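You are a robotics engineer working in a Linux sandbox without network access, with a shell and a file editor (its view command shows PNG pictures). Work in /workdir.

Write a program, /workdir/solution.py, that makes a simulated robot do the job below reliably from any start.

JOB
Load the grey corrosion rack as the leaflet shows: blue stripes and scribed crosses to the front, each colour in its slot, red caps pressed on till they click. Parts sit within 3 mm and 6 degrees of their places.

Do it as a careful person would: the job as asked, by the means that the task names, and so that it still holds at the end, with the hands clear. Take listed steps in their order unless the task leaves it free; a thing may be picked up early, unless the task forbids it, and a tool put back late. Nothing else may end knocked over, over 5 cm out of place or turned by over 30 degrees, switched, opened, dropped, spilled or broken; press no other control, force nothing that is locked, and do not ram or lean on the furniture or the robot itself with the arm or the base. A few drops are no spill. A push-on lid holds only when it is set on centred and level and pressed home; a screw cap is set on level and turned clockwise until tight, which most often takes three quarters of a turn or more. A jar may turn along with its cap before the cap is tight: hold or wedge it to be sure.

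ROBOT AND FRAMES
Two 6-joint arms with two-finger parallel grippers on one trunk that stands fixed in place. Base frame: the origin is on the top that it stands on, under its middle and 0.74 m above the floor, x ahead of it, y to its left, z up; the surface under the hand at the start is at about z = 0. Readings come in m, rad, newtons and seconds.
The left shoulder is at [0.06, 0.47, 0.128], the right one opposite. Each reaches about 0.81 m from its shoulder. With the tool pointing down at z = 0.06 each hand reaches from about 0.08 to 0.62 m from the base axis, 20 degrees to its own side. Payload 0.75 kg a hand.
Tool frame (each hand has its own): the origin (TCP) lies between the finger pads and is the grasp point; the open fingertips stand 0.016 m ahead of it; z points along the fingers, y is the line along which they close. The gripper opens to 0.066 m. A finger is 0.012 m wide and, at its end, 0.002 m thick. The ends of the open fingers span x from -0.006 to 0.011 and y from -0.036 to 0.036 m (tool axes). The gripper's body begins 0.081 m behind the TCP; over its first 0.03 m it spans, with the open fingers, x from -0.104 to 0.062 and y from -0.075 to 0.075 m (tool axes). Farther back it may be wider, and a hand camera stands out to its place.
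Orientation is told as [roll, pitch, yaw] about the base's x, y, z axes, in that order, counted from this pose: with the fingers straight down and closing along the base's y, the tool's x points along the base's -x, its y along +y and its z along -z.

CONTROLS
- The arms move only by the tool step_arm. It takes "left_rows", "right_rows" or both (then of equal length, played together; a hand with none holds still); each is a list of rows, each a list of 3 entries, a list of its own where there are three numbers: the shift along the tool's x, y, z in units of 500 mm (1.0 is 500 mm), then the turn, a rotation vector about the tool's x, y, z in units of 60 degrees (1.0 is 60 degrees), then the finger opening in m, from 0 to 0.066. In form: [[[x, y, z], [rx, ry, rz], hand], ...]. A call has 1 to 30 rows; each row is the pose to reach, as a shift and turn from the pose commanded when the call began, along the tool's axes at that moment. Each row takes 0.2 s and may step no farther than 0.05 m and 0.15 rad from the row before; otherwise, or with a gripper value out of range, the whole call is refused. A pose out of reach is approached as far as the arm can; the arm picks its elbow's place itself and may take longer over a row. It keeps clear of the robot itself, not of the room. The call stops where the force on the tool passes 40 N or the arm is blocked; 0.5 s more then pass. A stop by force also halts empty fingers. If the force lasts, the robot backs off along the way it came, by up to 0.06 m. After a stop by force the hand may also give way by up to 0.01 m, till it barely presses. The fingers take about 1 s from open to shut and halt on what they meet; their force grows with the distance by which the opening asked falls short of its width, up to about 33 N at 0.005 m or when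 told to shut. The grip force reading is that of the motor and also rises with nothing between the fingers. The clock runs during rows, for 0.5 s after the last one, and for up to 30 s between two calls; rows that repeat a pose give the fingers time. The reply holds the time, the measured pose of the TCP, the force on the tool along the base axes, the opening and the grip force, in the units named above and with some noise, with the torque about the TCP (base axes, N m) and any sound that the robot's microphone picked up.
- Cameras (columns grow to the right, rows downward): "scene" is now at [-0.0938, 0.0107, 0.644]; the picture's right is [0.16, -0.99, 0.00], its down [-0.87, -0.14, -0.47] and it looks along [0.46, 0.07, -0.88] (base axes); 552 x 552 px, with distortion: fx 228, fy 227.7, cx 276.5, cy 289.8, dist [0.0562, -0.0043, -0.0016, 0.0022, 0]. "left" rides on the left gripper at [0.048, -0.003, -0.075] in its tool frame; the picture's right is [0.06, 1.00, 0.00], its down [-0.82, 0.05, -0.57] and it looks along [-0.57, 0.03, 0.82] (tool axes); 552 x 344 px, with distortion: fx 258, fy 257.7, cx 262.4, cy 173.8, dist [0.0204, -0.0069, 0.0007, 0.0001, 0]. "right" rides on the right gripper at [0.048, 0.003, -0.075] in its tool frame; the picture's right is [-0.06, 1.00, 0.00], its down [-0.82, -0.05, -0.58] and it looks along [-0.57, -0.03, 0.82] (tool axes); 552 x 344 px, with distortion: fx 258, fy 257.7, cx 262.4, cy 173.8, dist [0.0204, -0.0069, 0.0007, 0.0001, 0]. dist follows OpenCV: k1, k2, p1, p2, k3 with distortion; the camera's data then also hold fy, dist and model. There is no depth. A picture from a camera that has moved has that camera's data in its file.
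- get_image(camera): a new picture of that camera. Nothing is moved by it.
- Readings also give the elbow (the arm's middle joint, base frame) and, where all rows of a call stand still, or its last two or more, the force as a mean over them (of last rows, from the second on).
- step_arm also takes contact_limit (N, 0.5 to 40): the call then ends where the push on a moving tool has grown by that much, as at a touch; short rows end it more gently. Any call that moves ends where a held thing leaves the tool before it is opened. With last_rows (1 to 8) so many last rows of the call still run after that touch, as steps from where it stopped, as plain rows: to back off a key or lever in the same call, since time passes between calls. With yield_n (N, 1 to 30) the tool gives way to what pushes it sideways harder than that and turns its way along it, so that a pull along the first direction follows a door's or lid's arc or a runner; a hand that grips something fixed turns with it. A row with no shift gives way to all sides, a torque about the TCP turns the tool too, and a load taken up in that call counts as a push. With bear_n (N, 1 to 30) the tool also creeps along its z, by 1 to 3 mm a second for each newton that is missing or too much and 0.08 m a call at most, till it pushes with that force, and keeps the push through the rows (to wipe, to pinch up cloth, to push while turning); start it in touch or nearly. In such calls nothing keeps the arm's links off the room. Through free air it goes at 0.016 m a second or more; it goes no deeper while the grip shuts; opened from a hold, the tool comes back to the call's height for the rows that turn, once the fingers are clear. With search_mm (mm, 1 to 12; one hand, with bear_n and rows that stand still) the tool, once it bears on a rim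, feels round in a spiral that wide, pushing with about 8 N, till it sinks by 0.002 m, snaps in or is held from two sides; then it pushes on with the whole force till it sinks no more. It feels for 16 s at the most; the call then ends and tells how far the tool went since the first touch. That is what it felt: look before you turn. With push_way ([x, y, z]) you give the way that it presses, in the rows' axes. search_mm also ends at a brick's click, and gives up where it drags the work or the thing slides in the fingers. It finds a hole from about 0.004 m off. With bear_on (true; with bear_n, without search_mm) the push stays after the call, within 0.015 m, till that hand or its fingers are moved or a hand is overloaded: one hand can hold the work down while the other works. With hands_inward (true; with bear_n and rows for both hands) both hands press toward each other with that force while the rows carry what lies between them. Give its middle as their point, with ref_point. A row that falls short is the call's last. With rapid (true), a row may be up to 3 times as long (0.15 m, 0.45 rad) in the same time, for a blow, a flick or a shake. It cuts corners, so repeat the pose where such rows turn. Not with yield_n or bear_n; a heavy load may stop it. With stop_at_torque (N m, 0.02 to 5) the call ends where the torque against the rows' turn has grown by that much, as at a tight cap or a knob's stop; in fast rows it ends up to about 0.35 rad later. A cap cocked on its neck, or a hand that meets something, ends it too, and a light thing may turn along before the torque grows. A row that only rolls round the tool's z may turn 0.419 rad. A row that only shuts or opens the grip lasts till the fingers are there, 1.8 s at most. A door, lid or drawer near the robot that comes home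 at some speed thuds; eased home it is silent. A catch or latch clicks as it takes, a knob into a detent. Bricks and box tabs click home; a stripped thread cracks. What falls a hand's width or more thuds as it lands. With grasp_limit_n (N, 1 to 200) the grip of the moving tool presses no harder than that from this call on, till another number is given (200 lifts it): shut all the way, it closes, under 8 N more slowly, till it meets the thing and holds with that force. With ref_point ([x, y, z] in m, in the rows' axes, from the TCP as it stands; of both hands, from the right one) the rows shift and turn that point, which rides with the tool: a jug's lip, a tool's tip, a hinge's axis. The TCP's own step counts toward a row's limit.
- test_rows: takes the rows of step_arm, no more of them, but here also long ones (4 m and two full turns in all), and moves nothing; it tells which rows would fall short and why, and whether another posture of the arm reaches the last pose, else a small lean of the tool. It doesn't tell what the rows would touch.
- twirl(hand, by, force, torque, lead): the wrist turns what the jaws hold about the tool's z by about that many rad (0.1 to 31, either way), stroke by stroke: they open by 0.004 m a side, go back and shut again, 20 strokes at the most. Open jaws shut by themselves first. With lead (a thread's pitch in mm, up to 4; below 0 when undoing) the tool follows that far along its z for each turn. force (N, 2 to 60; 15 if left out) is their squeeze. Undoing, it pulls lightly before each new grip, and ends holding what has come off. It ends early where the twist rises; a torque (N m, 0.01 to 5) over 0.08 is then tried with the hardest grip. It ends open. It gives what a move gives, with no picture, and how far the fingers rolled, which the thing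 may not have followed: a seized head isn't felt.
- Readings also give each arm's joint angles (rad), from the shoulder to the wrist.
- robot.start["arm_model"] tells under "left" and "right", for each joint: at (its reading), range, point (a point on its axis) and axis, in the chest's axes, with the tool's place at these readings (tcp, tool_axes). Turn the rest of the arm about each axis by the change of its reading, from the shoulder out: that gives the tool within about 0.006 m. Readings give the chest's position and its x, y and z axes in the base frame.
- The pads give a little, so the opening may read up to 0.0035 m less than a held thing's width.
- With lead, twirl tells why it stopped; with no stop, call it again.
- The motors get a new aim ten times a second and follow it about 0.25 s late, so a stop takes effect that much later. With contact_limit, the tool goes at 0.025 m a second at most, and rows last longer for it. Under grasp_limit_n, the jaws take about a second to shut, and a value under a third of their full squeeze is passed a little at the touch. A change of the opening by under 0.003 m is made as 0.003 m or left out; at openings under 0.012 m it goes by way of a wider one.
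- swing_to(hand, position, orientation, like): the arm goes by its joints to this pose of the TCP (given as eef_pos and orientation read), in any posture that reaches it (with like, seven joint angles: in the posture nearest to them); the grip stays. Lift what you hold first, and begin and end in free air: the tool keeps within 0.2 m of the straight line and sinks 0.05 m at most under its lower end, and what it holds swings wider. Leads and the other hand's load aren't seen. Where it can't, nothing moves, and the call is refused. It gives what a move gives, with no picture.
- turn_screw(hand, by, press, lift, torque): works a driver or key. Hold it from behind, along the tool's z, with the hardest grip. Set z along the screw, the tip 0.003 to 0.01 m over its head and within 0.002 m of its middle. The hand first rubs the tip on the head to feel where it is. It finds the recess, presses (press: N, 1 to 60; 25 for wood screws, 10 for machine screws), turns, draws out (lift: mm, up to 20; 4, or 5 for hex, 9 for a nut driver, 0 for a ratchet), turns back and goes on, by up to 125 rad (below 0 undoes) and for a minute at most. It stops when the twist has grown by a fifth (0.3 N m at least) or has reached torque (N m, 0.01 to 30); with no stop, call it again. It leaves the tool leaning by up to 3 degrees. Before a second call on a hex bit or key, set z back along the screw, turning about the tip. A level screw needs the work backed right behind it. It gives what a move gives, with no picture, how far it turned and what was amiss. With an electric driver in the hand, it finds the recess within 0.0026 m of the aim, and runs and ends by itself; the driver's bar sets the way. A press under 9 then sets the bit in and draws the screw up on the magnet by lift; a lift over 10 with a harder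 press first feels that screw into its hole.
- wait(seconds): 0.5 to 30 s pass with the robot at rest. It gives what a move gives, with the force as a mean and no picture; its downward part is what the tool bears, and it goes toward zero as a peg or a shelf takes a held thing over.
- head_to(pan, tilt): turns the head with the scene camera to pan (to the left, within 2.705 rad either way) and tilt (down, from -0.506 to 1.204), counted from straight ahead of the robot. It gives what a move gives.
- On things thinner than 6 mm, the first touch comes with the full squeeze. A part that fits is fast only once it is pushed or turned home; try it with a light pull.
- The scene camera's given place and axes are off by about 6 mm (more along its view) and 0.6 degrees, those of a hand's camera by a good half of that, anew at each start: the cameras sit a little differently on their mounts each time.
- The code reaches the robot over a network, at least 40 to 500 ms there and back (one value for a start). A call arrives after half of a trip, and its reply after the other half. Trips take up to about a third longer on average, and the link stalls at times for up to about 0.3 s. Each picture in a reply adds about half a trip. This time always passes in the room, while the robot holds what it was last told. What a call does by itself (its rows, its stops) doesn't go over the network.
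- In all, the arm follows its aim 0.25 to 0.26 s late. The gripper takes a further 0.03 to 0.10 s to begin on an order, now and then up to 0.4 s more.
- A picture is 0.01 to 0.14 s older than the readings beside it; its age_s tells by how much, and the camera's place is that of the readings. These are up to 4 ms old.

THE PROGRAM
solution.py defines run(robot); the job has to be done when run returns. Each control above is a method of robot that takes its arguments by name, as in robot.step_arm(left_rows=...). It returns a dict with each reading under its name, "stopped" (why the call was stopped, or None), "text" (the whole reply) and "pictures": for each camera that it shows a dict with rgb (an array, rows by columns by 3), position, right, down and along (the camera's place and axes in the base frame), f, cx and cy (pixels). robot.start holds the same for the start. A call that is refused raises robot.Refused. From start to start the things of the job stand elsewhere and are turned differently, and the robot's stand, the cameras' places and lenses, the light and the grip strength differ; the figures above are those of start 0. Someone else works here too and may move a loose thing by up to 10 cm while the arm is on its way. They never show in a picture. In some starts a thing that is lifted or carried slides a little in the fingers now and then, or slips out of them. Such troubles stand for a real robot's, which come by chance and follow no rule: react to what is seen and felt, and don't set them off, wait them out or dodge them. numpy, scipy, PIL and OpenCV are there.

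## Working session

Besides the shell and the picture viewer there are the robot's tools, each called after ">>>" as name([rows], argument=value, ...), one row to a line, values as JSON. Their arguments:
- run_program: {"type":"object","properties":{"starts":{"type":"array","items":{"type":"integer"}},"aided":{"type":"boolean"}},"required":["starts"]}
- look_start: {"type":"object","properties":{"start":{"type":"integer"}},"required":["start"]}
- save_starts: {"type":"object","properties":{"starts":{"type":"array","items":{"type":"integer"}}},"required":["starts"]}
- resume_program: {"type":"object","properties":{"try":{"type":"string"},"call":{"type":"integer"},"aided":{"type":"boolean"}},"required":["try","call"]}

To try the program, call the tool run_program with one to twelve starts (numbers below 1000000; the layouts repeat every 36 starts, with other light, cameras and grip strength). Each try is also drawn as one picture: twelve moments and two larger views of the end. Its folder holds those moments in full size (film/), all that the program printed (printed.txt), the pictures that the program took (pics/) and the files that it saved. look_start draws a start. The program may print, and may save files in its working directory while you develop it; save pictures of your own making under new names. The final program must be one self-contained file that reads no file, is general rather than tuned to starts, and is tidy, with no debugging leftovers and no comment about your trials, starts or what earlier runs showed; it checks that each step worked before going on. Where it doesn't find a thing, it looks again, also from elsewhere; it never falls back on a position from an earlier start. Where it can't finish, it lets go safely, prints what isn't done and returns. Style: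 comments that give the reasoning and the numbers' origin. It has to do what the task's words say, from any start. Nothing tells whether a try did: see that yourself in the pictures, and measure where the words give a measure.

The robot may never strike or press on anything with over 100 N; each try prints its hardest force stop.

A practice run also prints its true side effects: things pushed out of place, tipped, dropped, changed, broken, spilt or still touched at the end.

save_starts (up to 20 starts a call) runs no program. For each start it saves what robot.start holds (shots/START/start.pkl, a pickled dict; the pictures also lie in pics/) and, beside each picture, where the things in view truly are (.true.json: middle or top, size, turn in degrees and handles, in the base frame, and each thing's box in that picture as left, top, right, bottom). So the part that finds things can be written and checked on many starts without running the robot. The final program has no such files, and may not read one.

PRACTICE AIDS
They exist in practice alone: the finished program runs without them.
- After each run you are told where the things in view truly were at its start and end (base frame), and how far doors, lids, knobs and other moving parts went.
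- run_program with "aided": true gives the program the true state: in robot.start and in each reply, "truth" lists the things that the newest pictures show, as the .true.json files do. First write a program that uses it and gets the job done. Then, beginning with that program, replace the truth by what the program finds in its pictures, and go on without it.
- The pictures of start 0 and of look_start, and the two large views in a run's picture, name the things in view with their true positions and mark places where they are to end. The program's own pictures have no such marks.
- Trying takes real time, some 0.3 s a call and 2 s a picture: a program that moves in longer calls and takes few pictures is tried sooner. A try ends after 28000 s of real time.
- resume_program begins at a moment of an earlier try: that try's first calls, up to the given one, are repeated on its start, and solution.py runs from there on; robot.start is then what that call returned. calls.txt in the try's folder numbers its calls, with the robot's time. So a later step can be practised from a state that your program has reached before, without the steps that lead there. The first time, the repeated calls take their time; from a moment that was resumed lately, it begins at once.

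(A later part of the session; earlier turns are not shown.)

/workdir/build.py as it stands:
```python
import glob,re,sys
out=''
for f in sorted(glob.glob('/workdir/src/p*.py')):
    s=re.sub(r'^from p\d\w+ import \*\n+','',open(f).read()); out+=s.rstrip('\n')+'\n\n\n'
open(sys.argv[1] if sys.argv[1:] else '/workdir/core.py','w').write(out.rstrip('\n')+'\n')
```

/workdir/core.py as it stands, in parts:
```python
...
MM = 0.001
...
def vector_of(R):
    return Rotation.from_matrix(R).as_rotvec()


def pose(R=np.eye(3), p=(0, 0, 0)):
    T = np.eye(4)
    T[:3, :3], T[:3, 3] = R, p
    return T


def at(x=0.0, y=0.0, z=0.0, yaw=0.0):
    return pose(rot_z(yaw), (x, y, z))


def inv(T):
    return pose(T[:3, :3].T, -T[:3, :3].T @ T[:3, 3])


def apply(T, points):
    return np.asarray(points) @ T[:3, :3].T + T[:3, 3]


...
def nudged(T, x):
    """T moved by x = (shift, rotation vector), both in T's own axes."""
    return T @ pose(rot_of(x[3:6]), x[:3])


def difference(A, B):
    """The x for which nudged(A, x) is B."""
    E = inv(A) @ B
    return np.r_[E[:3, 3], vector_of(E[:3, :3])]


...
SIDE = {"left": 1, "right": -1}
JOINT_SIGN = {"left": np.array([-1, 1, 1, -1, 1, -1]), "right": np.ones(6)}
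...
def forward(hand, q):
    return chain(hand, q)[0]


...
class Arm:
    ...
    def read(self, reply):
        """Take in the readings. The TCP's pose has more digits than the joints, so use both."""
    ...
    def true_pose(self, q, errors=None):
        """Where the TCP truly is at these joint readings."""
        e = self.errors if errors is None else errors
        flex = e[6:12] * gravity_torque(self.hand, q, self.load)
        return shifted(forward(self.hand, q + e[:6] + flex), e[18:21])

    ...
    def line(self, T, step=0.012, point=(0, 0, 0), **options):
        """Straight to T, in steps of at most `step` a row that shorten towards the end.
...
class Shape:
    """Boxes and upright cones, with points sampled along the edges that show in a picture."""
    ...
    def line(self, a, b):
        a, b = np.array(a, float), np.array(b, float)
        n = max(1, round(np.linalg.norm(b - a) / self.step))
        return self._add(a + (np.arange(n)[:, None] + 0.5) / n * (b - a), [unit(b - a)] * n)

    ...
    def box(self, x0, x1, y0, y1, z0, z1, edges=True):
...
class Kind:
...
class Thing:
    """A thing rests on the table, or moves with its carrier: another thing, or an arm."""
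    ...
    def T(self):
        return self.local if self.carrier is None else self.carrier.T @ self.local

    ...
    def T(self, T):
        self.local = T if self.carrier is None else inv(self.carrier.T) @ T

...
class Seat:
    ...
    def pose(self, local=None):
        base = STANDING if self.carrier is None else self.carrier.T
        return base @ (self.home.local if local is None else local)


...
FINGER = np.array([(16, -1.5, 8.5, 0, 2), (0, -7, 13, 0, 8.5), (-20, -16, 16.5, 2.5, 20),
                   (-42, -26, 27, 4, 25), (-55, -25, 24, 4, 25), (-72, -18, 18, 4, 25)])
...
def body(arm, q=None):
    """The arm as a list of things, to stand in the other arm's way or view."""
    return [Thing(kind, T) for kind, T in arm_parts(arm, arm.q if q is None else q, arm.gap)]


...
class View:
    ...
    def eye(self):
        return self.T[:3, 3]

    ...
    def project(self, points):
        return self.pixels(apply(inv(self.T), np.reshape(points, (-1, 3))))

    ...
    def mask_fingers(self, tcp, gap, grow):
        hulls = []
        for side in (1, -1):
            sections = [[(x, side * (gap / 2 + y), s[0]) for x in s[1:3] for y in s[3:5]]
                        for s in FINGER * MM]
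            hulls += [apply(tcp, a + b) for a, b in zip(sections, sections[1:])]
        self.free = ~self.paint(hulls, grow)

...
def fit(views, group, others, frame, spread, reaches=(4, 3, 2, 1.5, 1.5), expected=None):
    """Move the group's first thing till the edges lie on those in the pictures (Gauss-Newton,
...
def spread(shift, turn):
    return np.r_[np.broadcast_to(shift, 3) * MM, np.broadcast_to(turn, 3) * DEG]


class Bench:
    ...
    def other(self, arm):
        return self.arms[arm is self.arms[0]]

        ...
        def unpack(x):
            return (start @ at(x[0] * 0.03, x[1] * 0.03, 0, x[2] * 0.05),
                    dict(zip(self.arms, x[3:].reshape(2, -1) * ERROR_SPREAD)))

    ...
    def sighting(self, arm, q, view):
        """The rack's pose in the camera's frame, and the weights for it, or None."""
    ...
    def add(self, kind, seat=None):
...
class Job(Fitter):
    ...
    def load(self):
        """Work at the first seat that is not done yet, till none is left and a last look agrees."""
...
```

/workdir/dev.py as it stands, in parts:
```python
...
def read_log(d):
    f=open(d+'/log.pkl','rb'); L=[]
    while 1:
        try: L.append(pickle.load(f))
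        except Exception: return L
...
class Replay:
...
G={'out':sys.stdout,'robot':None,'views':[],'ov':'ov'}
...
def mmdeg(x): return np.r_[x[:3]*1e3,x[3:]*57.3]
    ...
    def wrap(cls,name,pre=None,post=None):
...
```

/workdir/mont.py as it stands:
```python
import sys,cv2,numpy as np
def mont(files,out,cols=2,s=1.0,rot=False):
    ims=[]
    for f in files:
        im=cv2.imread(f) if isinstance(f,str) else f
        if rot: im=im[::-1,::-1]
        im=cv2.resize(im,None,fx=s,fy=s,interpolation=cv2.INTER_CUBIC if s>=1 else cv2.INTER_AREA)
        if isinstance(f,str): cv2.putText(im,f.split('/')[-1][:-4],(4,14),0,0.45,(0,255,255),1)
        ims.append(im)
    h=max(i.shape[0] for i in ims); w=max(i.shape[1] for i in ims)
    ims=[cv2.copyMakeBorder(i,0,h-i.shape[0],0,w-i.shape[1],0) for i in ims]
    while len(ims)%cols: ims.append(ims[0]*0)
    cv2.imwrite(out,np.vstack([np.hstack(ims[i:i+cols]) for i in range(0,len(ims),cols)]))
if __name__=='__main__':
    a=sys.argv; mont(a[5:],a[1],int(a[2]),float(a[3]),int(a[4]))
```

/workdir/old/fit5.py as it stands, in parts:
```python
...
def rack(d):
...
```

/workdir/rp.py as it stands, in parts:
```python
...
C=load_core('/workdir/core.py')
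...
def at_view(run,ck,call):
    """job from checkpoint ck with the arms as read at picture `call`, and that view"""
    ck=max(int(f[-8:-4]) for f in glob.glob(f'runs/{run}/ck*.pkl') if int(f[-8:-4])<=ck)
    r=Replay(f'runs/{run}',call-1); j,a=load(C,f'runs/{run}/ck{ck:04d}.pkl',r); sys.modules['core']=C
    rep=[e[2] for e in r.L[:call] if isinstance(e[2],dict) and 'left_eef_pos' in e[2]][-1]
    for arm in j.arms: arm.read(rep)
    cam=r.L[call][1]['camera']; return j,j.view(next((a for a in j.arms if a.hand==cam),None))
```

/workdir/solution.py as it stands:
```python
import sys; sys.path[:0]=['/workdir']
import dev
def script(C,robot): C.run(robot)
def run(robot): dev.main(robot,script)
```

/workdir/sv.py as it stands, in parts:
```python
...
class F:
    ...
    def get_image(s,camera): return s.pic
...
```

```bash
cd /workdir && cat dev.py res.py smoke.py
```

```text
"""Development harness: call log, trace, overlays, checkpoints, replay."""
import sys,os,pickle,time,traceback,glob,io
os.environ.setdefault('OMP_NUM_THREADS','1'); os.environ.setdefault('OPENBLAS_NUM_THREADS','1')
import numpy as np, cv2
cv2.setNumThreads(1)
np.set_printoptions(precision=1,suppress=True,linewidth=190)
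def load_core(path):
    import types
    m=types.ModuleType('core'); sys.modules['core']=m; exec(compile(open(path).read(),path,'exec'),m.__dict__); return m
def pack(r):
    r=dict(r); r['pictures']={k:{**p,'rgb':cv2.imencode('.png',p['rgb'],[cv2.IMWRITE_PNG_COMPRESSION,1])[1]} for k,p in (r.get('pictures') or {}).items()}; return r
def unpack(r):
    r=dict(r); r['pictures']={k:{**p,'rgb':cv2.imdecode(p['rgb'],1)} for k,p in r['pictures'].items()}; return r
def read_log(d):
    f=open(d+'/log.pkl','rb'); L=[]
    while 1:
        try: L.append(pickle.load(f))
        except Exception: return L
class Logged:
    def __init__(s,robot):
        s.r=robot; s.start=robot.start; s.Refused=robot.Refused; s.f=open('log.pkl','wb'); s.n=0; s.clock=0; s.real={}
        pickle.dump(('start',{},pack(robot.start)),s.f)
    def __getattr__(s,name):
        def call(**k):
            t=time.time(); s.n+=1
            try: r=getattr(s.r,name)(**k)
            except s.Refused as e: pickle.dump((name,k,str(e)),s.f); s.f.flush(); T('REFUSED',name,str(e)[:200]); raise
            a=s.real.setdefault(name,[0,0,0]); a[0]+=1; a[1]+=time.time()-t; a[2]+=r.get('clock',s.clock)-s.clock; s.clock=r.get('clock',s.clock)
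            pickle.dump((name,k,pack(r)),s.f); s.f.flush()
            if r.get('stopped') or r.get('heard'): T('  !!',name,r.get('stopped'),r.get('heard'))
            return r
        return call
class End(BaseException): pass
class Replay:
    class Refused(Exception): pass
    def __init__(s,d,n=0): s.L=read_log(d); s.n=n; s.start=unpack(s.L[0][2]); s.clock=0; s.real={}
    def __getattr__(s,name):
        def call(**k):
            s.n+=1
            if s.n>=len(s.L) or s.L[s.n][0]!=name or s.L[s.n][1].get('camera')!=k.get('camera'): raise End(f'{s.n} wanted {name} {k.get("camera")}')
            r=s.L[s.n][2]
            if isinstance(r,str): raise s.Refused(r)
            s.clock=r.get('clock',s.clock); return unpack(r)
        return call
G={'out':sys.stdout,'robot':None,'views':[],'ov':'ov'}
def T(*a):
    r=G['robot']; print(f'{r.n if r else 0:4d} {r.clock if r else 0:4.0f}',*a,file=G['out'],flush=True)
def kinds(C): return {k.name+str(i):k for i,k in enumerate([C.RACK,C.TRAY,C.STAND,C.LEAFLET,C.BAR,C.ROD,C.CAP,C.TUBE,C.FUNNEL,C.PANEL,C.MOUNTS])}
def save(C,obj,path,robot):
    ids={id(k):n for n,k in kinds(C).items()}; ids.update({id(k.shape):'s'+n for n,k in kinds(C).items()}); ids[id(robot)]='robot'
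    class P(pickle.Pickler):
        def persistent_id(s,o): return ids.get(id(o))
    with open(path,'wb') as f: P(f).dump(obj)
def load(C,path,robot=None):
    K=kinds(C); K.update({'s'+n:k.shape for n,k in list(K.items())}); K['robot']=robot
    class U(pickle.Unpickler):
        def persistent_load(s,i): return K[i]
    return U(open(path,'rb')).load()
def draw(v,things,s=2,rot=None,only=None):
    im=cv2.resize(v.rgb[...,::-1].clip(0,255).astype(np.uint8),None,fx=s,fy=s,interpolation=cv2.INTER_CUBIC)
    for t in (only or things):
        for u in np.round((v.edges_of(t,things)[1]+.5)*s-.5).astype(int): im[u[1]:u[1]+1+(s>2),u[0]:u[0]+1+(s>2)]=(255,0,255) if im[min(u[1],len(im)-1),min(u[0],im.shape[1]-1)].min()>120 else (0,255,0)
    return np.ascontiguousarray(im[::-1,::-1]) if (v.height<400 if rot is None else rot) else im
def mmdeg(x): return np.r_[x[:3]*1e3,x[3:]*57.3]
def instrument(C,robot,ck=True,fits=True):
    G['robot']=robot; os.makedirs(G['ov'],exist_ok=True)
    fit0=C.fit
    def fit(views,group,others,frame,*a,**k):
        T0=group[0].T; r=fit0(views,group,others,frame,*a,**k)
        if fits and not G.get('quiet'): T(f'      fit {group[0]} {len(views)}v {r[0]:.2f}',mmdeg(C.difference(frame,group[0].T@C.inv(T0)@frame)))
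        return r
    C.fit=fit
    def wrap(cls,name,pre=None,post=None):
        if not hasattr(cls,name): return
        f=getattr(cls,name)
        def g(*a,**k):
            if pre: pre(*a,**k)
            t=time.process_time()
            try: r=f(*a,**k)
            except Exception as e:
                if post: post(e,time.process_time()-t,*a,**k)
                raise
            if post: post(r,time.process_time()-t,*a,**k)
            return r
        setattr(cls,name,g)
    def q0(*a,**k): G['quiet']=1
    def q1(r,t,v,th,*a,**k): G['quiet']=0; T(f'      recognise {th} {r:.2f}',th.T[:3,3]*1e3,th.T[:3,2])
    wrap(C,'recognise',q0,q1)
    def flush(job,tag):
        for n,v in G['views']:
            im=draw(v,job.things); cv2.putText(im,f'{n} {tag}',(4,22),0,.8,(0,255,255),2); cv2.imwrite(f'{G["ov"]}/{n:04d}.jpg',im,[1,88])
        G['views'].clear()
    G['flush']=flush
    def seen(r,t,job,*a,**k):
        if not isinstance(r,Exception): G['views'].append((robot.n,r))
    wrap(C.Bench,'view',None,seen)
    def chk0(job,*a): chk(job,*a)
    def quiet(name):
        def post(r,t,job,*a,**k):
            T(f'   {name}',*[x for x in a if isinstance(x,C.Thing)],'->',f'{r:.2f}' if isinstance(r,float) else r,f'cpu {t:.1f}'); flush(job,name)
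        return post
    def si(r,t,job,v,th,*a): T(f'   sits {th} {r[0]:.2f} askew {r[1]}',mmdeg(C.difference(th.T@C.at(*th.shape.middle),r[2]@C.at(*th.shape.middle))))
    wrap(C.Job,'sits',None,si)
    for n in ('look_again','measure_held','verify','inspect','find_rack','relocate','review','track_down','try_guesses'): wrap(C.Job,n,None,quiet(n))
    wrap(C.Job,'advance',chk0); wrap(C.Job,'recover',lambda j:(chk0(j),T('RECOVER')))
    def adj(r,t,job,*a):
        T('   adjust rms',np.sqrt((r**2).mean(1)),'rack',job.rack.T[:2,3]*1e3,f'{C.yaw_of(job.rack.T)*57.3:.1f} cpu {t:.1f}')
        for arm in job.arms: T('      ',arm.errors*1e3)
    wrap(C.Bench,'adjust',None,adj)
    def trav(job,arm,*a,**k):
        if job.floor and len(G['views'])and G['views'][-1][1].mount is not None:
            keep=[x for x in G['views'] if x[1].mount is None]; G['views'][:]=[x for x in G['views'] if x[1].mount is not None]; flush(job,'cal'); G['views'][:]=keep
    wrap(C.Bench,'travel',trav)
    def chk(job,*a,**k):
        if ck:
            for arm in job.arms: arm.reply={k:v for k,v in arm.reply.items() if k!='pictures'}
            save(C,(job,a),f'ck{robot.n:04d}.pkl',robot)
    def co(job,p): T('MOVE',describe(C,p))
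    wrap(C.Job,'carry_out',co); wrap(C.Job,'press',lambda j,c:T('PRESS'),quiet('press'))
    wrap(C.Job,'choose',None,lambda r,t,*a:T(f'   choose cpu {t:.1f}',r if isinstance(r,Exception) else ''))
    wrap(C.Job,'survey',None,lambda r,t,job,*a:(chk(job),flush(job,'survey'),T(f'survey cpu {t:.1f}',mmdeg(job.scene_error))))
    def ln(r,t,arm,X,step=0,point=(0,0,0),**k): T('        line',(C.apply(arm.T,point)-C.apply(X,point))*1e3,f'{np.linalg.norm(C.difference(arm.T,X)[3:])*1e3:.0f}mrad gap {arm.gap*1e3:.1f}','' if k.get('rest',1) else '~')
    wrap(C.Arm,'line',None,ln)
    wrap(C.Arm,'fingers',None,lambda r,t,arm,o,**k:T(f'        fingers {o*1e3:.0f} -> {arm.gap*1e3:.1f}'))
def describe(C,p):
    g=p.grasp.local; e=p.put.place.local
    return f'{p.arm.hand} {p.thing} {(p.thing.T[:3,3]*1e3).round()} -> {(p.seat.pose()[:3,3]*1e3).round()} cost {p.cost:.1f} (g{p.grasp.cost:.1f} pick {p.pick.cost if p.pick else 0:.1f} put {p.put.cost:.1f}) slant {np.degrees(np.arccos(np.clip(-g[2,2],-1,1))):.0f} cam {"low" if g[0,2]<0 else "high"} open {p.grasp.opening*1e3:.0f} depth {p.put.place.depth*1e3:.0f} q {p.pick.q if p.pick else 0} {p.put.q}'
def main(robot,script):
    import shutil; shutil.copy('/workdir/core.py','core_used.py')
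    C=load_core('core_used.py'); r=Logged(robot); G['out']=open('trace.txt','w'); instrument(C,r); t=time.time()
    out=sys.stdout
    said=[]
    def pr(*a,**k): T('PRINT',*a); said.append(' '.join(map(str,a)))
    C.print=pr
    try: script(C,r)
    except Exception: T(traceback.format_exc()); print(traceback.format_exc()[-200:])
    import collections; print('; '.join(f'{s[:70]} x{n}' for s,n in list(collections.Counter(said).items())[:10]))
    T(f'done real {time.time()-t:.0f} cpu {time.process_time():.0f}',{k:np.round(v).tolist() for k,v in r.real.items()})
def start_no(): return int(os.getcwd().split('start')[-1])
def resume(C,robot,path,base):
    open('base.txt','w').write(str(base))
    j,a=load(C,path,robot); fresh=C.Job(robot)
    for k,v in vars(fresh).items(): vars(j).setdefault(k,v)
    for arm,f in zip(j.arms,fresh.arms):
        for k,v in vars(f).items(): vars(arm).setdefault(k,v)
    for t in j.things:
        for k,v in vars(C.Thing(t.kind,t.local)).items(): vars(t).setdefault(k,v)
        t.failures=[]
    for k in [k for k in j.seats if k[1] in C.ROWS and not any(j.occupant(s) for s in j.seats[k])]: del j.seats[k]
    j.attempts.clear()
    if j.lost: j.recover()
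    j.begin=lambda:None; C.Job.__getstate__=lambda s:{k:v for k,v in vars(s).items() if k!='begin'}
    J=C.Job
    class Once:
        def __call__(s,robot): C.Job=J; return j
    C.Job=Once(); C.run(robot)
"""python res.py run call : writes a solution.py that resumes from the checkpoint at that call; python res.py : plain dev wrapper"""
import sys,glob
H="import sys; sys.path[:0]=['/workdir']\nimport dev\n"; F="def run(robot): dev.main(robot,script)\n"
if len(sys.argv)==1: s="def script(C,robot): C.run(robot)\n"
else:
    cks=sorted(int(f[-8:-4]) for f in glob.glob(f'runs/{sys.argv[1]}/ck*.pkl')); n=max(c for c in cks if c<=int(sys.argv[2]))
    import os; base=int(open(f'runs/{sys.argv[1]}/base.txt').read()) if os.path.exists(f'runs/{sys.argv[1]}/base.txt') else 0
    print('resume at call',n+base); s=f"def script(C,robot): dev.resume(C,robot,'/workdir/runs/{sys.argv[1]}/ck{n:04d}.pkl',{n+base})\n"
open('solution.py','w').write(H+s+F)
"""replay a run with the present code and instrumentation till it diverges"""
from dev import *
d=os.path.abspath('runs/'+sys.argv[1]); C=load_core('/workdir/core.py'); os.makedirs('/tmp/smoke',exist_ok=True); os.chdir('/tmp/smoke')
r=Replay(d); G['out']=open('trace.txt','w'); instrument(C,r); C.print=lambda *a:T('PRINT',*a)
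try: C.run(r)
except End as e: print('END',e)
```

```bash
cd /workdir && python build.py && cat > t.py <<'E'
from rp import *
ims=[]
for run,call in (('020_start7',290),('020_start6',20),('020_start4',50)):
    L=read_log(f'runs/{run}')
    k=[i for i,e in enumerate(L) if e[0]=='get_image' and e[1]['camera']!='scene' and i>=call and e[2][e[1]['camera']+'_opening']>0.06][0]
    j,v=at_view(run,200,k); arm=[a for a in j.arms if a.hand==L[k][1]['camera']][0]; print(run,k,arm.hand,arm.gap)
    for s in (1,-1):
        p=C.apply(arm.T,(0.008,s*arm.gap/2,0.006)); u=v.project(p)[0]; S=7
        im=cv2.resize(v.rgb[...,::-1].clip(0,255).astype(np.uint8),None,fx=S,fy=S,interpolation=cv2.INTER_CUBIC)
        im=(255*(im/255.)**.55).astype(np.uint8)
        for z,x0,x1,y0,y1 in C.FINGER[:3]:
            for x in (x0,x1):
                for y in (y0,y1):
                    w=(v.project(C.apply(arm.T,np.array([x/1e3,s*(arm.gap/2+y/1e3),z/1e3])))[0]+.5)*S-.5
                    cv2.circle(im,tuple(w.astype(int).tolist()),2,(0,0,255) if y==y0 else (0,255,0),-1)
        u=(u*S).astype(int); ims.append(im[u[1]-200:u[1]+200,u[0]-200:u[0]+200])
cv2.imwrite('v/a.png',np.vstack([np.hstack(ims[::2]),np.hstack(ims[1::2])]))
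E
python t.py
```

```text
Traceback (most recent call last):
  File "/workdir/t.py", line 5, in <module>
    k=[i for i,e in enumerate(L) if e[0]=='get_image' and e[1]['camera']!='scene' and i>=call and e[2][e[1]['camera']+'_opening']>0.06][0]
                                                                                                  ~~~~^^^^^^^^^^^^^^^^^^^^^^^^^^^
KeyError: 'left_opening'
```

```bash
cd /workdir && sed -i "s/and e\[2\]\[e\[1\]\['camera'\]+'_opening'\]>0.06\]/and [x[2] for x in L[:i] if isinstance(x[2],dict) and 'left_opening' in x[2]][-1][e[1]['camera']+'_opening']>0.06]/" t.py && python t.py
```

```text
020_start7 291 right 0.0661
020_start6 22 left 0.066
020_start4 50 right 0.066
```

View /workdir/v/a.png

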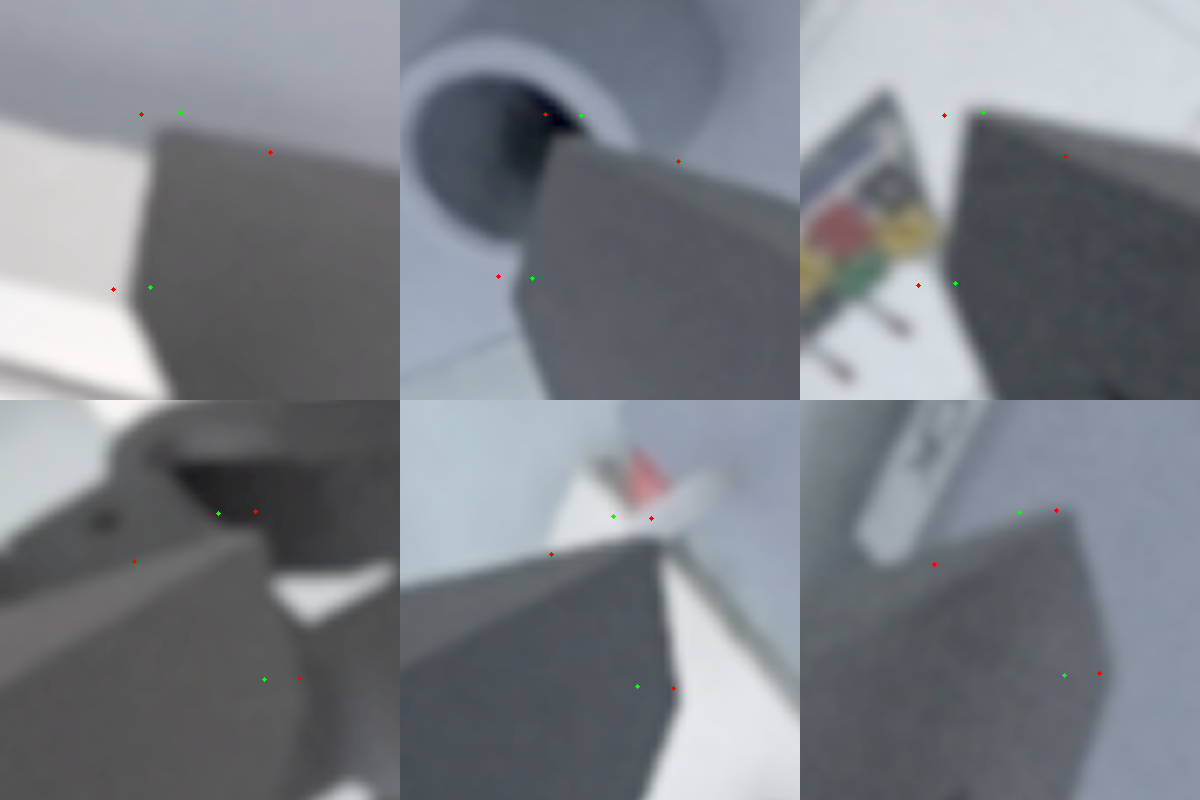

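```bash
cd /workdir && ls runs | tail -22 | tr '\n' ' '; cat > t.py <<'E'
from rp import *
np.set_printoptions(precision=2)
def tips(h=33):
    sh=C.Shape(1.5).box(0,1,0,1,15,16,edges=False)
    for y in (h,-h):
        sh.line((-1,y,16),(8,y,16)).line((8.8,y,15),(13,y,0)).line((-1.8,y,15),(-7,y,0))
    return C.Kind('tips',sh,'black')
K=tips()
for run in ['020_start4','020_start5','020_start6','020_start7']+[os.path.basename(p) for p in sorted(glob.glob('runs/019_*'))]:
    L=read_log(f'runs/{run}'); cks=sorted(int(f[-8:-4]) for f in glob.glob(f'runs/{run}/ck*.pkl'))
    try: j,a=load(C,f'runs/{run}/ck{cks[0]:04d}.pkl',Replay(f'runs/{run}'))
    except Exception as e: print(run,e); continue
    for arm in j.arms:
        ks=[i for i,e in enumerate(L) if e[0]=='get_image' and e[1]['camera']==arm.hand][:7]; vs=[]
        for k in ks:
            arm.read([x[2] for x in L[:k] if isinstance(x[2],dict) and 'left_opening' in x[2]][-1])
            v=C.View(unpack(L[k][2])['pictures'][arm.hand]); m=C.inv(C.forward(arm.hand,arm.q))@v.T; v.T=C.nudged(m,arm.errors[12:18]); vs.append(v)
        t=C.Thing(K,np.eye(4)); s,inf=C.fit(vs,[t],[],C.at(z=.012),C.spread(3,(.01,.01,1)),(8,6,4,3,2,1.5,1.5))
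        print(run,arm.hand,f'{s:.2f}',mmdeg(C.difference(C.at(z=.012),t.T@C.at(z=.012))),'mount',mmdeg(arm.errors[12:18]))
E
python t.py
```

```text
016_start0 016_start1 016_start2 016_start3 017_start0 017_start1 017_start2 017_start3 018_start0 019_start10 019_start11 019_start4 019_start5 019_start6 019_start7 019_start8 019_start9 020_start4 020_start5 020_start6 020_start7 021_start5 020_start4 left 0.31 [ 0.18 -0.15 -0.83 -0.   -0.    0.79] mount [1.33 3.83 1.48 0.06 0.11 0.19]
020_start4 right 0.46 [ 0.52  0.54 -0.54 -0.   -0.    0.54] mount [-1.63  1.45  1.07  0.54 -0.09 -0.03]
020_start5 left 0.31 [-0.72 -0.3   2.96 -0.   -0.   -0.09] mount [-1.42  0.49  0.25  0.09  0.04  0.09]
020_start5 right 0.39 [-0.96 -0.08 -1.79  0.   -0.   -0.18] mount [-2.09  3.76  4.95  0.14  0.25  0.21]
020_start6 left 0.45 [ 0.13  0.16  0.08  0.   -0.   -0.67] mount [-4.11  2.33 -0.99  0.16  0.12  0.28]
020_start6 right 0.41 [ 0.28  0.23 -1.83  0.    0.   -0.54] mount [ 2.48 -1.35  0.23 -0.04  0.1  -0.02]
020_start7 left 0.39 [ 0.29  0.34  0.84 -0.    0.    1.01] mount [ 0.59  2.13 -0.05 -0.15  0.2   0.08]
020_start7 right 0.41 [ 0.46  0.16 -1.69  0.   -0.   -0.71] mount [-2.67  1.9   2.63  0.03  0.09  0.03]
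019_start10 list index out of range
019_start11 list index out of range
019_start4 list index out of range
019_start5 list index out of range
019_start6 list index out of range
019_start7 list index out of range
019_start8 list index out of range
019_start9 list index out of range
```

```bash
cd /workdir && cat > tips.py <<'E'
from rp import *
np.set_printoptions(precision=2)
def data(runs):
  for run in runs:
    L=read_log(f'runs/{run}'); cks=sorted(int(f[-8:-4]) for f in glob.glob(f'runs/{run}/ck*.pkl'))
    j,a=load(C,f'runs/{run}/ck{cks[0]:04d}.pkl',Replay(f'runs/{run}'))
    for arm in j.arms:
        ks=[i for i,e in enumerate(L) if e[0]=='get_image' and e[1]['camera']==arm.hand][:7]; vs=[]; g=[]
        for k in ks:
            arm.read([x[2] for x in L[:k] if isinstance(x[2],dict) and 'left_opening' in x[2]][-1])
            v=C.View(unpack(L[k][2])['pictures'][arm.hand]); m=C.inv(C.forward(arm.hand,arm.q))@v.T; v.T=C.nudged(m,arm.errors[12:18]); v.mount=m; vs.append(v); g.append(arm.gap)
        yield run,arm,vs,np.mean(g)
E
cat > t.py <<'E'
from tips import *
ims=[]
for run,arm,vs,g in data(['020_start4','020_start5']):
    print(g,mmdeg(C.difference(vs[0].mount,vs[3].mount)))
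    v=vs[0]; m=np.mean([x.rgb for x in vs],0); e=np.mean([np.sqrt((x.dx**2+x.dy**2).mean(-1)) for x in vs],0)
    u=v.project(np.array([.008,0,.006]))[0].astype(int); print(u)
    im=np.dstack([np.clip(e*14,0,255)]*3).astype(np.uint8); S=4
    im=cv2.resize(im,None,fx=S,fy=S,interpolation=cv2.INTER_CUBIC)
    for s in (1,-1):
        for z,x0,x1,y0,y1 in C.FINGER[:4]:
            for x in (x0,x1):
                for y in (y0,y1):
                    w=(v.project(np.array([x/1e3,s*(g/2+y/1e3),z/1e3]))[0]+.5)*S-.5
                    cv2.circle(im,tuple(w.astype(int).tolist()),2,(0,0,255) if y==y0 else (0,255,0),-1)
    ims.append(im[(u[1]-25)*S:(u[1]+45)*S,(u[0]-170)*S:(u[0]+170)*S])
cv2.imwrite('v/a.png',np.vstack(ims))
E
python t.py
```

```text
0.066 [-1.01 -1.84 -0.32 -0.17 -0.04  0.08]
[256 120]
0.066 [ 0.64  0.66  0.03  0.1   0.02 -0.17]
[267 131]
0.066 [-3.17 -0.47 -0.42  0.1  -0.04 -0.11]
[262 132]
0.066 [ 2.4  -0.75 -0.4  -0.07  0.11  0.07]
[269 117]
```

```bash
cd /workdir && cat > t.py <<'E'
from rp import *
np.set_printoptions(precision=2)
run='020_start6'; L=read_log(f'runs/{run}')
print({k:(v if k!='pictures' else {a:list(b) for a,b in v.items()}) for k,v in [e for e in L if e[0]=='get_image'][3][2].items()})
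j,a=load(C,sorted(glob.glob(f'runs/{run}/ck*.pkl'))[0],Replay(f'runs/{run}'))
for arm in j.arms:
    M=[];ks=[]
    for k,e in enumerate(L):
        if e[0]=='get_image' and e[1]['camera']==arm.hand:
            arm.read([x[2] for x in L[:k] if isinstance(x[2],dict) and 'left_opening' in x[2]][-1]); p=e[2]['pictures'][arm.hand]
            T_=C.pose(np.c_[p['right'],p['down'],p['along']],p['position']); M.append(C.inv(C.forward(arm.hand,arm.q))@T_); ks.append(k)
    D=np.array([mmdeg(C.difference(M[-1],m)) for m in M]); D-=np.median(D,0); print(arm.hand,D.std(0),len(D))
    for k,d in list(zip(ks,D))[:24]: print(k,d)
E
python t.py
```

```text
{'stopped': None, 'text': 'taken', 'taken': '', 'pictures': {'left': ['position', 'right', 'down', 'along', 'f', 'cx', 'cy', 'fy', 'dist', 'model', 'age_s', 'rgb']}}
left [0.59 0.4  0.42 0.04 0.04 0.04] 92
10 [-1.15  0.41  0.48 -0.01 -0.03 -0.01]
13 [-0.48  0.41  0.55 -0.01 -0.02 -0.01]
16 [-0.54  0.62  0.48 -0.    0.04 -0.05]
19 [-0.54 -0.62  0.15  0.   -0.03  0.02]
22 [-0.15  0.42 -0.33 -0.03  0.02  0.04]
26 [-1.29 -1.08  0.07 -0.01 -0.01  0.01]
29 [-0.94 -0.85 -1.21  0.02 -0.01  0.01]
73 [-0.2  -0.06 -0.3  -0.01  0.04  0.03]
81 [ 0.01  0.03 -0.16  0.01 -0.02  0.02]
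86 [ 0.05  0.02 -0.17  0.02 -0.    0.05]
97 [-0.6   0.54  0.46 -0.    0.   -0.02]
103 [-0.67  0.52  0.59  0.01  0.04 -0.01]
108 [-0.68  0.76  0.46 -0.02  0.02 -0.01]
120 [-0.58  0.65  0.21  0.    0.01 -0.03]
127 [-0.52  0.32  0.48  0.01  0.02 -0.06]
132 [-0.52  0.54  0.46 -0.03  0.04 -0.01]
135 [-0.05  0.56  0.31  0.04  0.06  0.13]
154 [-0.01 -0.24  0.11  0.01 -0.01  0.01]
161 [-0.15 -0.02 -0.11 -0.03 -0.03  0.03]
166 [-0.23  0.09 -0.21 -0.01  0.06  0.  ]
169 [ 0.04 -0.23 -0.1  -0.02  0.02 -0.02]
187 [-0.08 -0.36  0.22  0.02 -0.03  0.02]
196 [-0.01 -0.27  0.1   0.02 -0.02 -0.01]
201 [-0.1  -0.23  0.01 -0.01  0.    0.  ]
right [0.49 0.64 0.57 0.04 0.04 0.05] 81
34 [ 1.87 -0.2   0.22  0.03 -0.04 -0.02]
37 [ 0.48 -0.87 -0.79 -0.02  0.   -0.03]
40 [ 0.61  0.08 -0.6  -0.   -0.03  0.  ]
43 [ 0.   -1.05 -0.31  0.01  0.06 -0.03]
46 [-0.51 -0.42  0.03 -0.01  0.04 -0.05]
49 [ 0.48  0.91  0.17  0.01 -0.05  0.02]
52 [ 1.28  0.6  -0.43 -0.02 -0.05  0.02]
56 [ 0.25 -0.9  -0.47 -0.01  0.03  0.01]
58 [ 0.03  0.69  0.71 -0.08 -0.02  0.  ]
60 [ 0.21  0.54 -0.01 -0.   -0.01  0.01]
62 [-0.57 -0.77 -0.21 -0.03 -0.01 -0.09]
66 [-0.17  0.15  0.76 -0.01 -0.06 -0.02]
72 [-0.14  0.44  0.06 -0.02  0.    0.01]
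80 [-0.13  0.13 -0.28  0.    0.01 -0.01]
85 [-0.39  0.   -0.27 -0.01 -0.02  0.01]
90 [-0.39 -0.07  0.3   0.08 -0.    0.  ]
96 [-0.25 -0.19  0.06 -0.08  0.02 -0.05]
102 [-0.4  -0.19 -0.33 -0.01 -0.01 -0.01]
107 [-0.29 -0.06 -0.24 -0.04  0.03 -0.01]
111 [-0.4  -0.14  0.79 -0.    0.13 -0.12]
119 [-0.21 -0.23 -0.45  0.   -0.01  0.01]
126 [-0.46 -0.   -0.5   0.03 -0.05 -0.02]
131 [-0.37 -0.45 -0.62  0.01  0.03 -0.02]
136 [ 0.23 -0.69 -0.71  0.   -0.   -0.  ]
```

```bash
cd /workdir && cat > t.py <<'E'
from rp import *
from scipy.spatial.transform import Rotation
np.set_printoptions(precision=2)
run='020_start6'; L=read_log(f'runs/{run}')
j,a=load(C,sorted(glob.glob(f'runs/{run}/ck*.pkl'))[0],Replay(f'runs/{run}'))
for arm in j.arms[1:]:
    n=0
    for k,e in enumerate(L):
        if e[0]=='get_image' and e[1]['camera']==arm.hand and n<14:
            n+=1
            r=[x[2] for x in L[:k] if isinstance(x[2],dict) and 'left_opening' in x[2]][-1]
            r2=[x[2] for x in L[k:] if isinstance(x[2],dict) and 'left_opening' in x[2]][0]
            arm.read(r); p=e[2]['pictures'][arm.hand]; h=arm.hand
            E_=C.pose(Rotation.from_euler('xyz',r[h+'_orientation']).as_matrix()@C.FINGERS_DOWN,r[h+'_eef_pos'])
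            T_=C.pose(np.c_[p['right'],p['down'],p['along']],p['position'])
            q=np.array(r[h+'_joint angles'])[[0,1,3,4,5,6]]*C.JOINT_SIGN[h]
            F=C.forward(h,arm.q)
            print(k,'eef-fk',(E_[:3,3]-F[:3,3])*1e3,'eef-fk(q)',(E_[:3,3]-C.forward(h,q)[:3,3])*1e3,'cam',(C.inv(E_)@T_)[:3,3]*1e3,'base',(T_[:3,3]-C.apply(E_,(.048,.003,-.075)))*1e3, (r['pictures'] or {}).keys())
print(p['position'],p['right'],r[h+'_eef_pos'])
E
python t.py
```

```text
34 eef-fk [-0.1  -0.26 -0.02] eef-fk(q) [-0.09 -0.46  0.62] cam [ 48.11   3.82 -74.75] base [ 0.68 -0.47  0.26] dict_keys([])
37 eef-fk [-0.13 -0.01  0.04] eef-fk(q) [-0.56  0.31  0.39] cam [ 49.1    2.57 -75.19] base [ 0.94 -0.72  0.17] dict_keys([])
40 eef-fk [-0.26 -0.06  0.02] eef-fk(q) [-0.35 -0.01  0.74] cam [ 47.85   2.51 -75.72] base [ 0.63 -0.55  0.3 ] dict_keys([])
43 eef-fk [-0.19 -0.11 -0.04] eef-fk(q) [-0.52 -0.33 -0.36] cam [ 48.85   1.94 -74.64] base [ 1.22 -0.69  0.17] dict_keys([])
46 eef-fk [-0.13 -0.22 -0.12] eef-fk(q) [-0.16 -0.11  0.21] cam [ 47.9    1.63 -75.01] base [ 0.85 -0.98  0.46] dict_keys([])
49 eef-fk [-0.01 -0.23 -0.02] eef-fk(q) [ 0.34 -0.51  0.49] cam [ 47.04   2.77 -75.4 ] base [ 0.73 -0.68  0.37] dict_keys([])
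52 eef-fk [-0.14 -0.23  0.04] eef-fk(q) [-0.07 -0.88 -0.01] cam [ 47.8    3.42 -75.69] base [ 0.46 -0.64  0.24] dict_keys([])
56 eef-fk [ 0.05 -0.07 -0.03] eef-fk(q) [ 0.09 -0.22 -0.16] cam [ 48.8    2.45 -75.01] base [ 0.62 -0.75  0.02] dict_keys([])
58 eef-fk [-0.16  0.12  0.01] eef-fk(q) [-0.2   0.45  0.24] cam [ 46.71   1.99 -74.9 ] base [ 0.97 -1.32  0.13] dict_keys([])
60 eef-fk [-0.08  0.14 -0.11] eef-fk(q) [-0.04  0.26 -0.06] cam [ 47.28   2.15 -75.6 ] base [ 0.54 -1.06  0.44] dict_keys([])
62 eef-fk [-0.28 -0.15 -0.04] eef-fk(q) [-0.54 -0.41  0.03] cam [ 48.36   1.36 -74.85] base [ 1.19 -1.18  0.09] dict_keys([])
66 eef-fk [-0.03 -0.2  -0.16] eef-fk(q) [-0.13 -0.28 -0.3 ] cam [ 47.21   2.17 -74.73] base [ 0.78 -0.87  0.12] dict_keys([])
72 eef-fk [-0.17 -0.2   0.06] eef-fk(q) [-0.53 -0.08  0.85] cam [ 47.28   1.97 -75.16] base [ 1.13 -0.38  0.43] dict_keys([])
80 eef-fk [-0.12 -0.24  0.07] eef-fk(q) [ 0.29 -0.72  0.68] cam [ 47.75   2.04 -75.24] base [ 0.74 -0.64  0.3 ] dict_keys([])
[ 0.38 -0.03  0.14] [-0.64  0.77  0.06] [0.4356, 0.0236, 0.091]
```

```bash
cd /workdir && cat > t.py <<'E'
from rp import *
from scipy.spatial.transform import Rotation
np.set_printoptions(precision=2)
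for run in ['020_start4','020_start5','020_start6','020_start7']:
  L=read_log(f'runs/{run}')
  j,a=load(C,sorted(glob.glob(f'runs/{run}/ck*.pkl'))[0],Replay(f'runs/{run}'))
  for arm in j.arms:
    A=[];y=[];y2=[];y3=[];h=arm.hand; rot=[]
    for k,e in enumerate(L):
        if isinstance(e[2],dict) and 'left_opening' in e[2]: r=e[2]
        if e[0]=='get_image' and e[1]['camera']==h:
            arm.read(r); p=e[2]['pictures'][h]
            F=C.forward(h,arm.q); A.append(np.c_[F[:3,:3],np.eye(3)]); y.append(np.array(p['position'])-r[h+'_eef_pos'])
            q=np.array(r[h+'_joint angles'])[[0,1,3,4,5,6]]*C.JOINT_SIGN[h]
            y2.append(r[h+'_eef_pos']-C.forward(h,q)[:3,3]); rot.append(C.vector_of(F[:3,:3].T@np.c_[p['right'],p['down'],p['along']]))
    A=np.vstack(A); y=np.concatenate(y); x=np.linalg.lstsq(A,y,rcond=None)[0]; res=(y-A@x).reshape(-1,3)*1e3
    print(run,h,'mount',x[:3]*1e3,'bias',x[3:]*1e3,'res',res.std(0),'max',abs(res).max().round(2),'eef-fk',np.mean(y2,0)*1e3,np.std(y2,0)*1e3,'base err',arm.errors[18:]*1e3,'rot',np.std(rot,0)*1e3)
E
python t.py
```

```text
020_start4 left mount [ 48.03  -2.98 -74.54] bias [-0.7   0.82 -0.25] res [0.23 0.22 0.35] max 1.45 eef-fk [-0.2   0.28  0.28] [0.35 0.28 0.39] base err [-0.02 -1.53  1.49] rot [1.48 1.27 0.92]
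020_start4 right mount [ 47.97   2.91 -74.64] bias [-0.01  0.89  0.35] res [0.24 0.2  0.33] max 1.11 eef-fk [-0.21 -0.28  0.11] [0.28 0.26 0.32] base err [0.01 1.54 0.63] rot [1.08 1.48 1.07]
020_start5 left mount [ 47.98  -2.89 -74.51] bias [-1.64  0.64 -0.34] res [0.17 0.21 0.28] max 1.13 eef-fk [-0.25  0.3   0.14] [0.29 0.27 0.39] base err [0.   0.5  0.07] rot [1.31 1.26 0.95]
020_start5 right mount [ 47.98   2.92 -74.48] bias [-0.72  1.23  0.76] res [0.2  0.24 0.2 ] max 1.12 eef-fk [-0.16 -0.31  0.21] [0.3  0.25 0.4 ] base err [ 0.   -0.51  0.33] rot [1.29 1.24 1.23]
020_start6 left mount [ 48.    -2.95 -74.56] bias [ 1.3  -0.09 -0.34] res [0.16 0.2  0.28] max 1.03 eef-fk [-0.28  0.18  0.24] [0.32 0.21 0.4 ] base err [ 0.04 -0.32  1.18] rot [0.72 0.72 0.74]
020_start6 right mount [ 48.01   2.87 -74.49] bias [ 0.65 -0.88  0.65] res [0.16 0.19 0.21] max 1.01 eef-fk [-0.11 -0.34  0.22] [0.32 0.3  0.43] base err [-0.04  0.33 -0.61] rot [0.86 0.85 0.8 ]
020_start7 left mount [ 48.03  -2.87 -74.63] bias [ 1.14  0.02 -0.3 ] res [0.21 0.23 0.26] max 1.15 eef-fk [-0.15  0.32  0.31] [0.33 0.24 0.47] base err [-0.05 -2.33  1.39] rot [1.1  1.2  0.86]
020_start7 right mount [ 48.01   2.9  -74.61] bias [ 0.72 -0.67  0.4 ] res [0.17 0.17 0.27] max 1.7 eef-fk [-0.41 -0.07  0.19] [0.35 0.38 0.29] base err [0.05 2.33 2.32] rot [0.86 0.94 0.86]
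```

```bash
cd /workdir && python pa.py <<'E'
@@ 2
        self.trim = np.zeros((2, 6))        # what this arm's sag and bands differ by from the above
====
        self.trim = np.zeros((2, 6))        # what this arm's sag and bands differ by from the above
        self.mount = None                   # the camera's nominal pose in the tool frame
@@ 2
    def solutions(self, T, margin=0.08):
====
    def camera_pose(self, q, errors=None):
        e = self.errors if errors is None else errors
        return nudged(self.true_pose(q, e) @ self.mount, e[12:18])

    def solutions(self, T, margin=0.08):
@@ 4
        self.mount = None           # a hand camera's nominal place in the tool frame

====

@@ 6
CAMERA = np.array([0.048, 0, -0.075])
====
CAMERA = np.array([0.048, 0, -0.0745])
@@ 7
    def view(self, arm=None):
...
        else:
            view.T = nudged(view.T, self.scene_error)
====
    def view(self, arm=None):
        return self.views([arm])[0]

    def views(self, arms):
        """The joints creep on for a moment after a move, so the readings are taken anew."""
        reply = self.robot.wait(seconds=0.5)
        for arm in self.arms:
            arm.read(reply)
        return [self.picture(arm) for arm in arms]

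    def picture(self, arm):
        """A picture from the arm's camera, or the scene camera, with the camera's true place."""
        name = arm.hand if arm else "scene"
        view = View(self.robot.get_image(camera=name)["pictures"][name])
        limbs = [part for other in self.arms if other is not arm for part in body(other)]
        if arm:
            # The place that comes with the picture is 1 to 2 mm off the TCP's reading in the base
            # frame, so only the camera's direction is taken from it, once.
            if arm.mount is None:
                turn = forward(arm.hand, arm.q)[:3, :3].T @ view.T[:3, :3]
                arm.mount = pose(turn, CAMERA - (0, 3 * MM * SIDE[arm.hand], 0))
            view.T = arm.camera_pose(arm.q)
            view.mask_fingers(arm.T, arm.gap, 2)
            view.limbs = limbs
@@ 7
                weight @ difference(nudged(arm.true_pose(q, errors[arm]) @ mount, errors[arm][12:18]) @ seen, rack)
                for arm, q, mount, seen, weight in sightings])
====
                weight @ difference(arm.camera_pose(q, errors[arm]) @ seen, rack)
                for arm, q, seen, weight in sightings])
@@ 7
        view.T = nudged(arm.true_pose(q) @ view.mount, arm.errors[12:18])
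====
        view.T = arm.camera_pose(q)
@@ 7
                return arm, q, view.mount, seen, 
====
                return arm, q, seen, 
@@ 7
                    pending.append((arm.q, self.view(arm)))
====
                    view = self.view(arm)
                    pending.append((arm.q, view))
@@ 7
        self.robot.wait(seconds=0.5)
        self.find_rack
====
        self.find_rack
@@ 8
        views = [self.view(arm), self.view(self.other(arm))]
====
        views = self.views([arm, self.other(arm)])
@@ 9
        views = [self.view(arm) for arm in self.arms]
====
        views = self.views(self.arms)
@@ dev.py
        def call(**k):
            s.n+=1
            if s.n>=len(s.L) or
====
        def call(**k):
            if name=='wait' and (s.n+1>=len(s.L) or s.L[s.n+1][0]!='wait'):
                return unpack([e[2] for e in s.L[:s.n+1] if isinstance(e[2],dict) and 'left_eef_pos' in e[2]][-1])
            s.n+=1
            if s.n>=len(s.L) or
@@ dev.py
    wrap(C.Bench,'view',None,seen)
====
    wrap(C.Bench,'picture',None,seen)
@@ dev.py
G['views'][-1][1].mount is not None:
====
G['views'][-1][1].height<400:
@@ dev.py
if x[1].mount is None]; G['views'][:]=[x for x in G['views'] if x[1].mount is not None]
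====
if x[1].height>400]; G['views'][:]=[x for x in G['views'] if x[1].height<400]
E
cat > cal.py <<'E'
"""re-run the calibration of a run with the present code"""
from rp import *
np.set_printoptions(precision=2)
def recal(run):
    r=Replay(f'runs/{run}'); j=C.Job(r); S={}
    class Stop(BaseException): pass
    adj=C.Bench.adjust
    def adjust(s,*a): S['res']=adj(s,*a); S['args']=a
    j.adjust=lambda *a: adjust(j,*a)
    L=r.L; rd=lambda k:[x[2] for x in L[:k] if isinstance(x[2],dict) and 'left_opening' in x[2]][-1]
    j0,_=load(C,sorted(glob.glob(f'runs/{run}/ck*.pkl'))[0],r)
    j.rack=j.add(C.RACK); j.rack.T=j0.rack.T; sight=[]; V={}
    for arm,a0 in zip(j.arms,j0.arms):
        arm.errors=a0.errors.copy(); V[arm]=[]
        for k in [i for i,e in enumerate(L) if e[0]=='get_image' and e[1]['camera']==arm.hand][:7]:
            r.n=k-1; v=j.view(arm); s=j.sighting(arm,arm.q,v); V[arm].append((arm.q,v))
            if s: sight.append(s)
    return j,j0,sight,V
if __name__=='__main__':
  for run in sys.argv[1:]:
    j,j0,sight,V=recal(run); res=C.Bench.adjust(j,sight,j.rack.T)
    print(run,len(sight),'rms',np.sqrt((res**2).mean()).round(2),'rack',j.rack.T[:2,3]*1e3,'was',j0.rack.T[:2,3]*1e3)
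    for arm,a0 in zip(j.arms,j0.arms): print('  ',mmdeg(arm.errors[12:18]),arm.errors[18:]*1e3,'was',mmdeg(a0.errors[12:18]),a0.errors[18:]*1e3)
E
python cal.py 020_start4 020_start5 020_start6 020_start7; ls runs/020_start4 | grep -v ck; grep -h -i "rack" runs/020_start[4-7]/*.txt runs/020_start[4-7]/*.json 2>/dev/null| grep -v " fit \|adjust\|^ *[0-9]" | cut -c1-200 | head
```

```text
020_start4 14 rms 2.34 rack [ 360.69 -104.46] was [ 360.71 -102.84]
   [1.34 3.9  1.45 0.03 0.19 0.21] [-0.02 -1.63  1.31] was [1.33 3.83 1.48 0.06 0.11 0.19] [-0.02 -1.53  1.49]
   [-1.6   1.77  0.46  0.6  -0.18 -0.11] [0.02 1.63 1.  ] was [-1.63  1.45  1.07  0.54 -0.09 -0.03] [0.01 1.54 0.63]
020_start5 14 rms 1.03 rack [361.84  95.34] was [360.38  96.08]
   [-1.22  0.35  0.48  0.13 -0.    0.05] [-0.01  0.61  0.49] was [-1.42  0.49  0.25  0.09  0.04  0.09] [0.   0.5  0.07]
   [-2.    3.81  4.9   0.15  0.36  0.3 ] [ 0.01 -0.61  0.68] was [-2.09  3.76  4.95  0.14  0.25  0.21] [ 0.   -0.51  0.33]
020_start6 14 rms 0.97 rack [360.08  -2.3 ] was [361.08  -2.78]
   [-3.75  2.07 -0.85  0.13  0.11  0.27] [ 0.04 -0.16  1.19] was [-4.11  2.33 -0.99  0.16  0.12  0.28] [ 0.04 -0.32  1.18]
   [ 2.34 -1.17 -0.12 -0.08  0.12 -0.  ] [-0.04  0.16 -0.32] was [ 2.48 -1.35  0.23 -0.04  0.1  -0.02] [-0.04  0.33 -0.61]
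020_start7 14 rms 1.85 rack [ 358.82 -108.87] was [ 359.45 -108.92]
   [ 0.73  2.4  -0.42 -0.04  0.23  0.11] [-0.03 -2.16  1.3 ] was [ 0.59  2.13 -0.05 -0.15  0.2   0.08] [-0.05 -2.33  1.39]
   [-2.65  2.05  2.37  0.03  0.1   0.05] [0.04 2.16 2.5 ] was [-2.67  1.9   2.63  0.03  0.09  0.03] [0.05 2.33 2.32]
calls.txt
core_used.py
film
film.png
log.pkl
ov
pics
printed.txt
solution.py
trace.txt
Trying again, as the panel panel is not where it was. x1; The rack is loaded. x1
```

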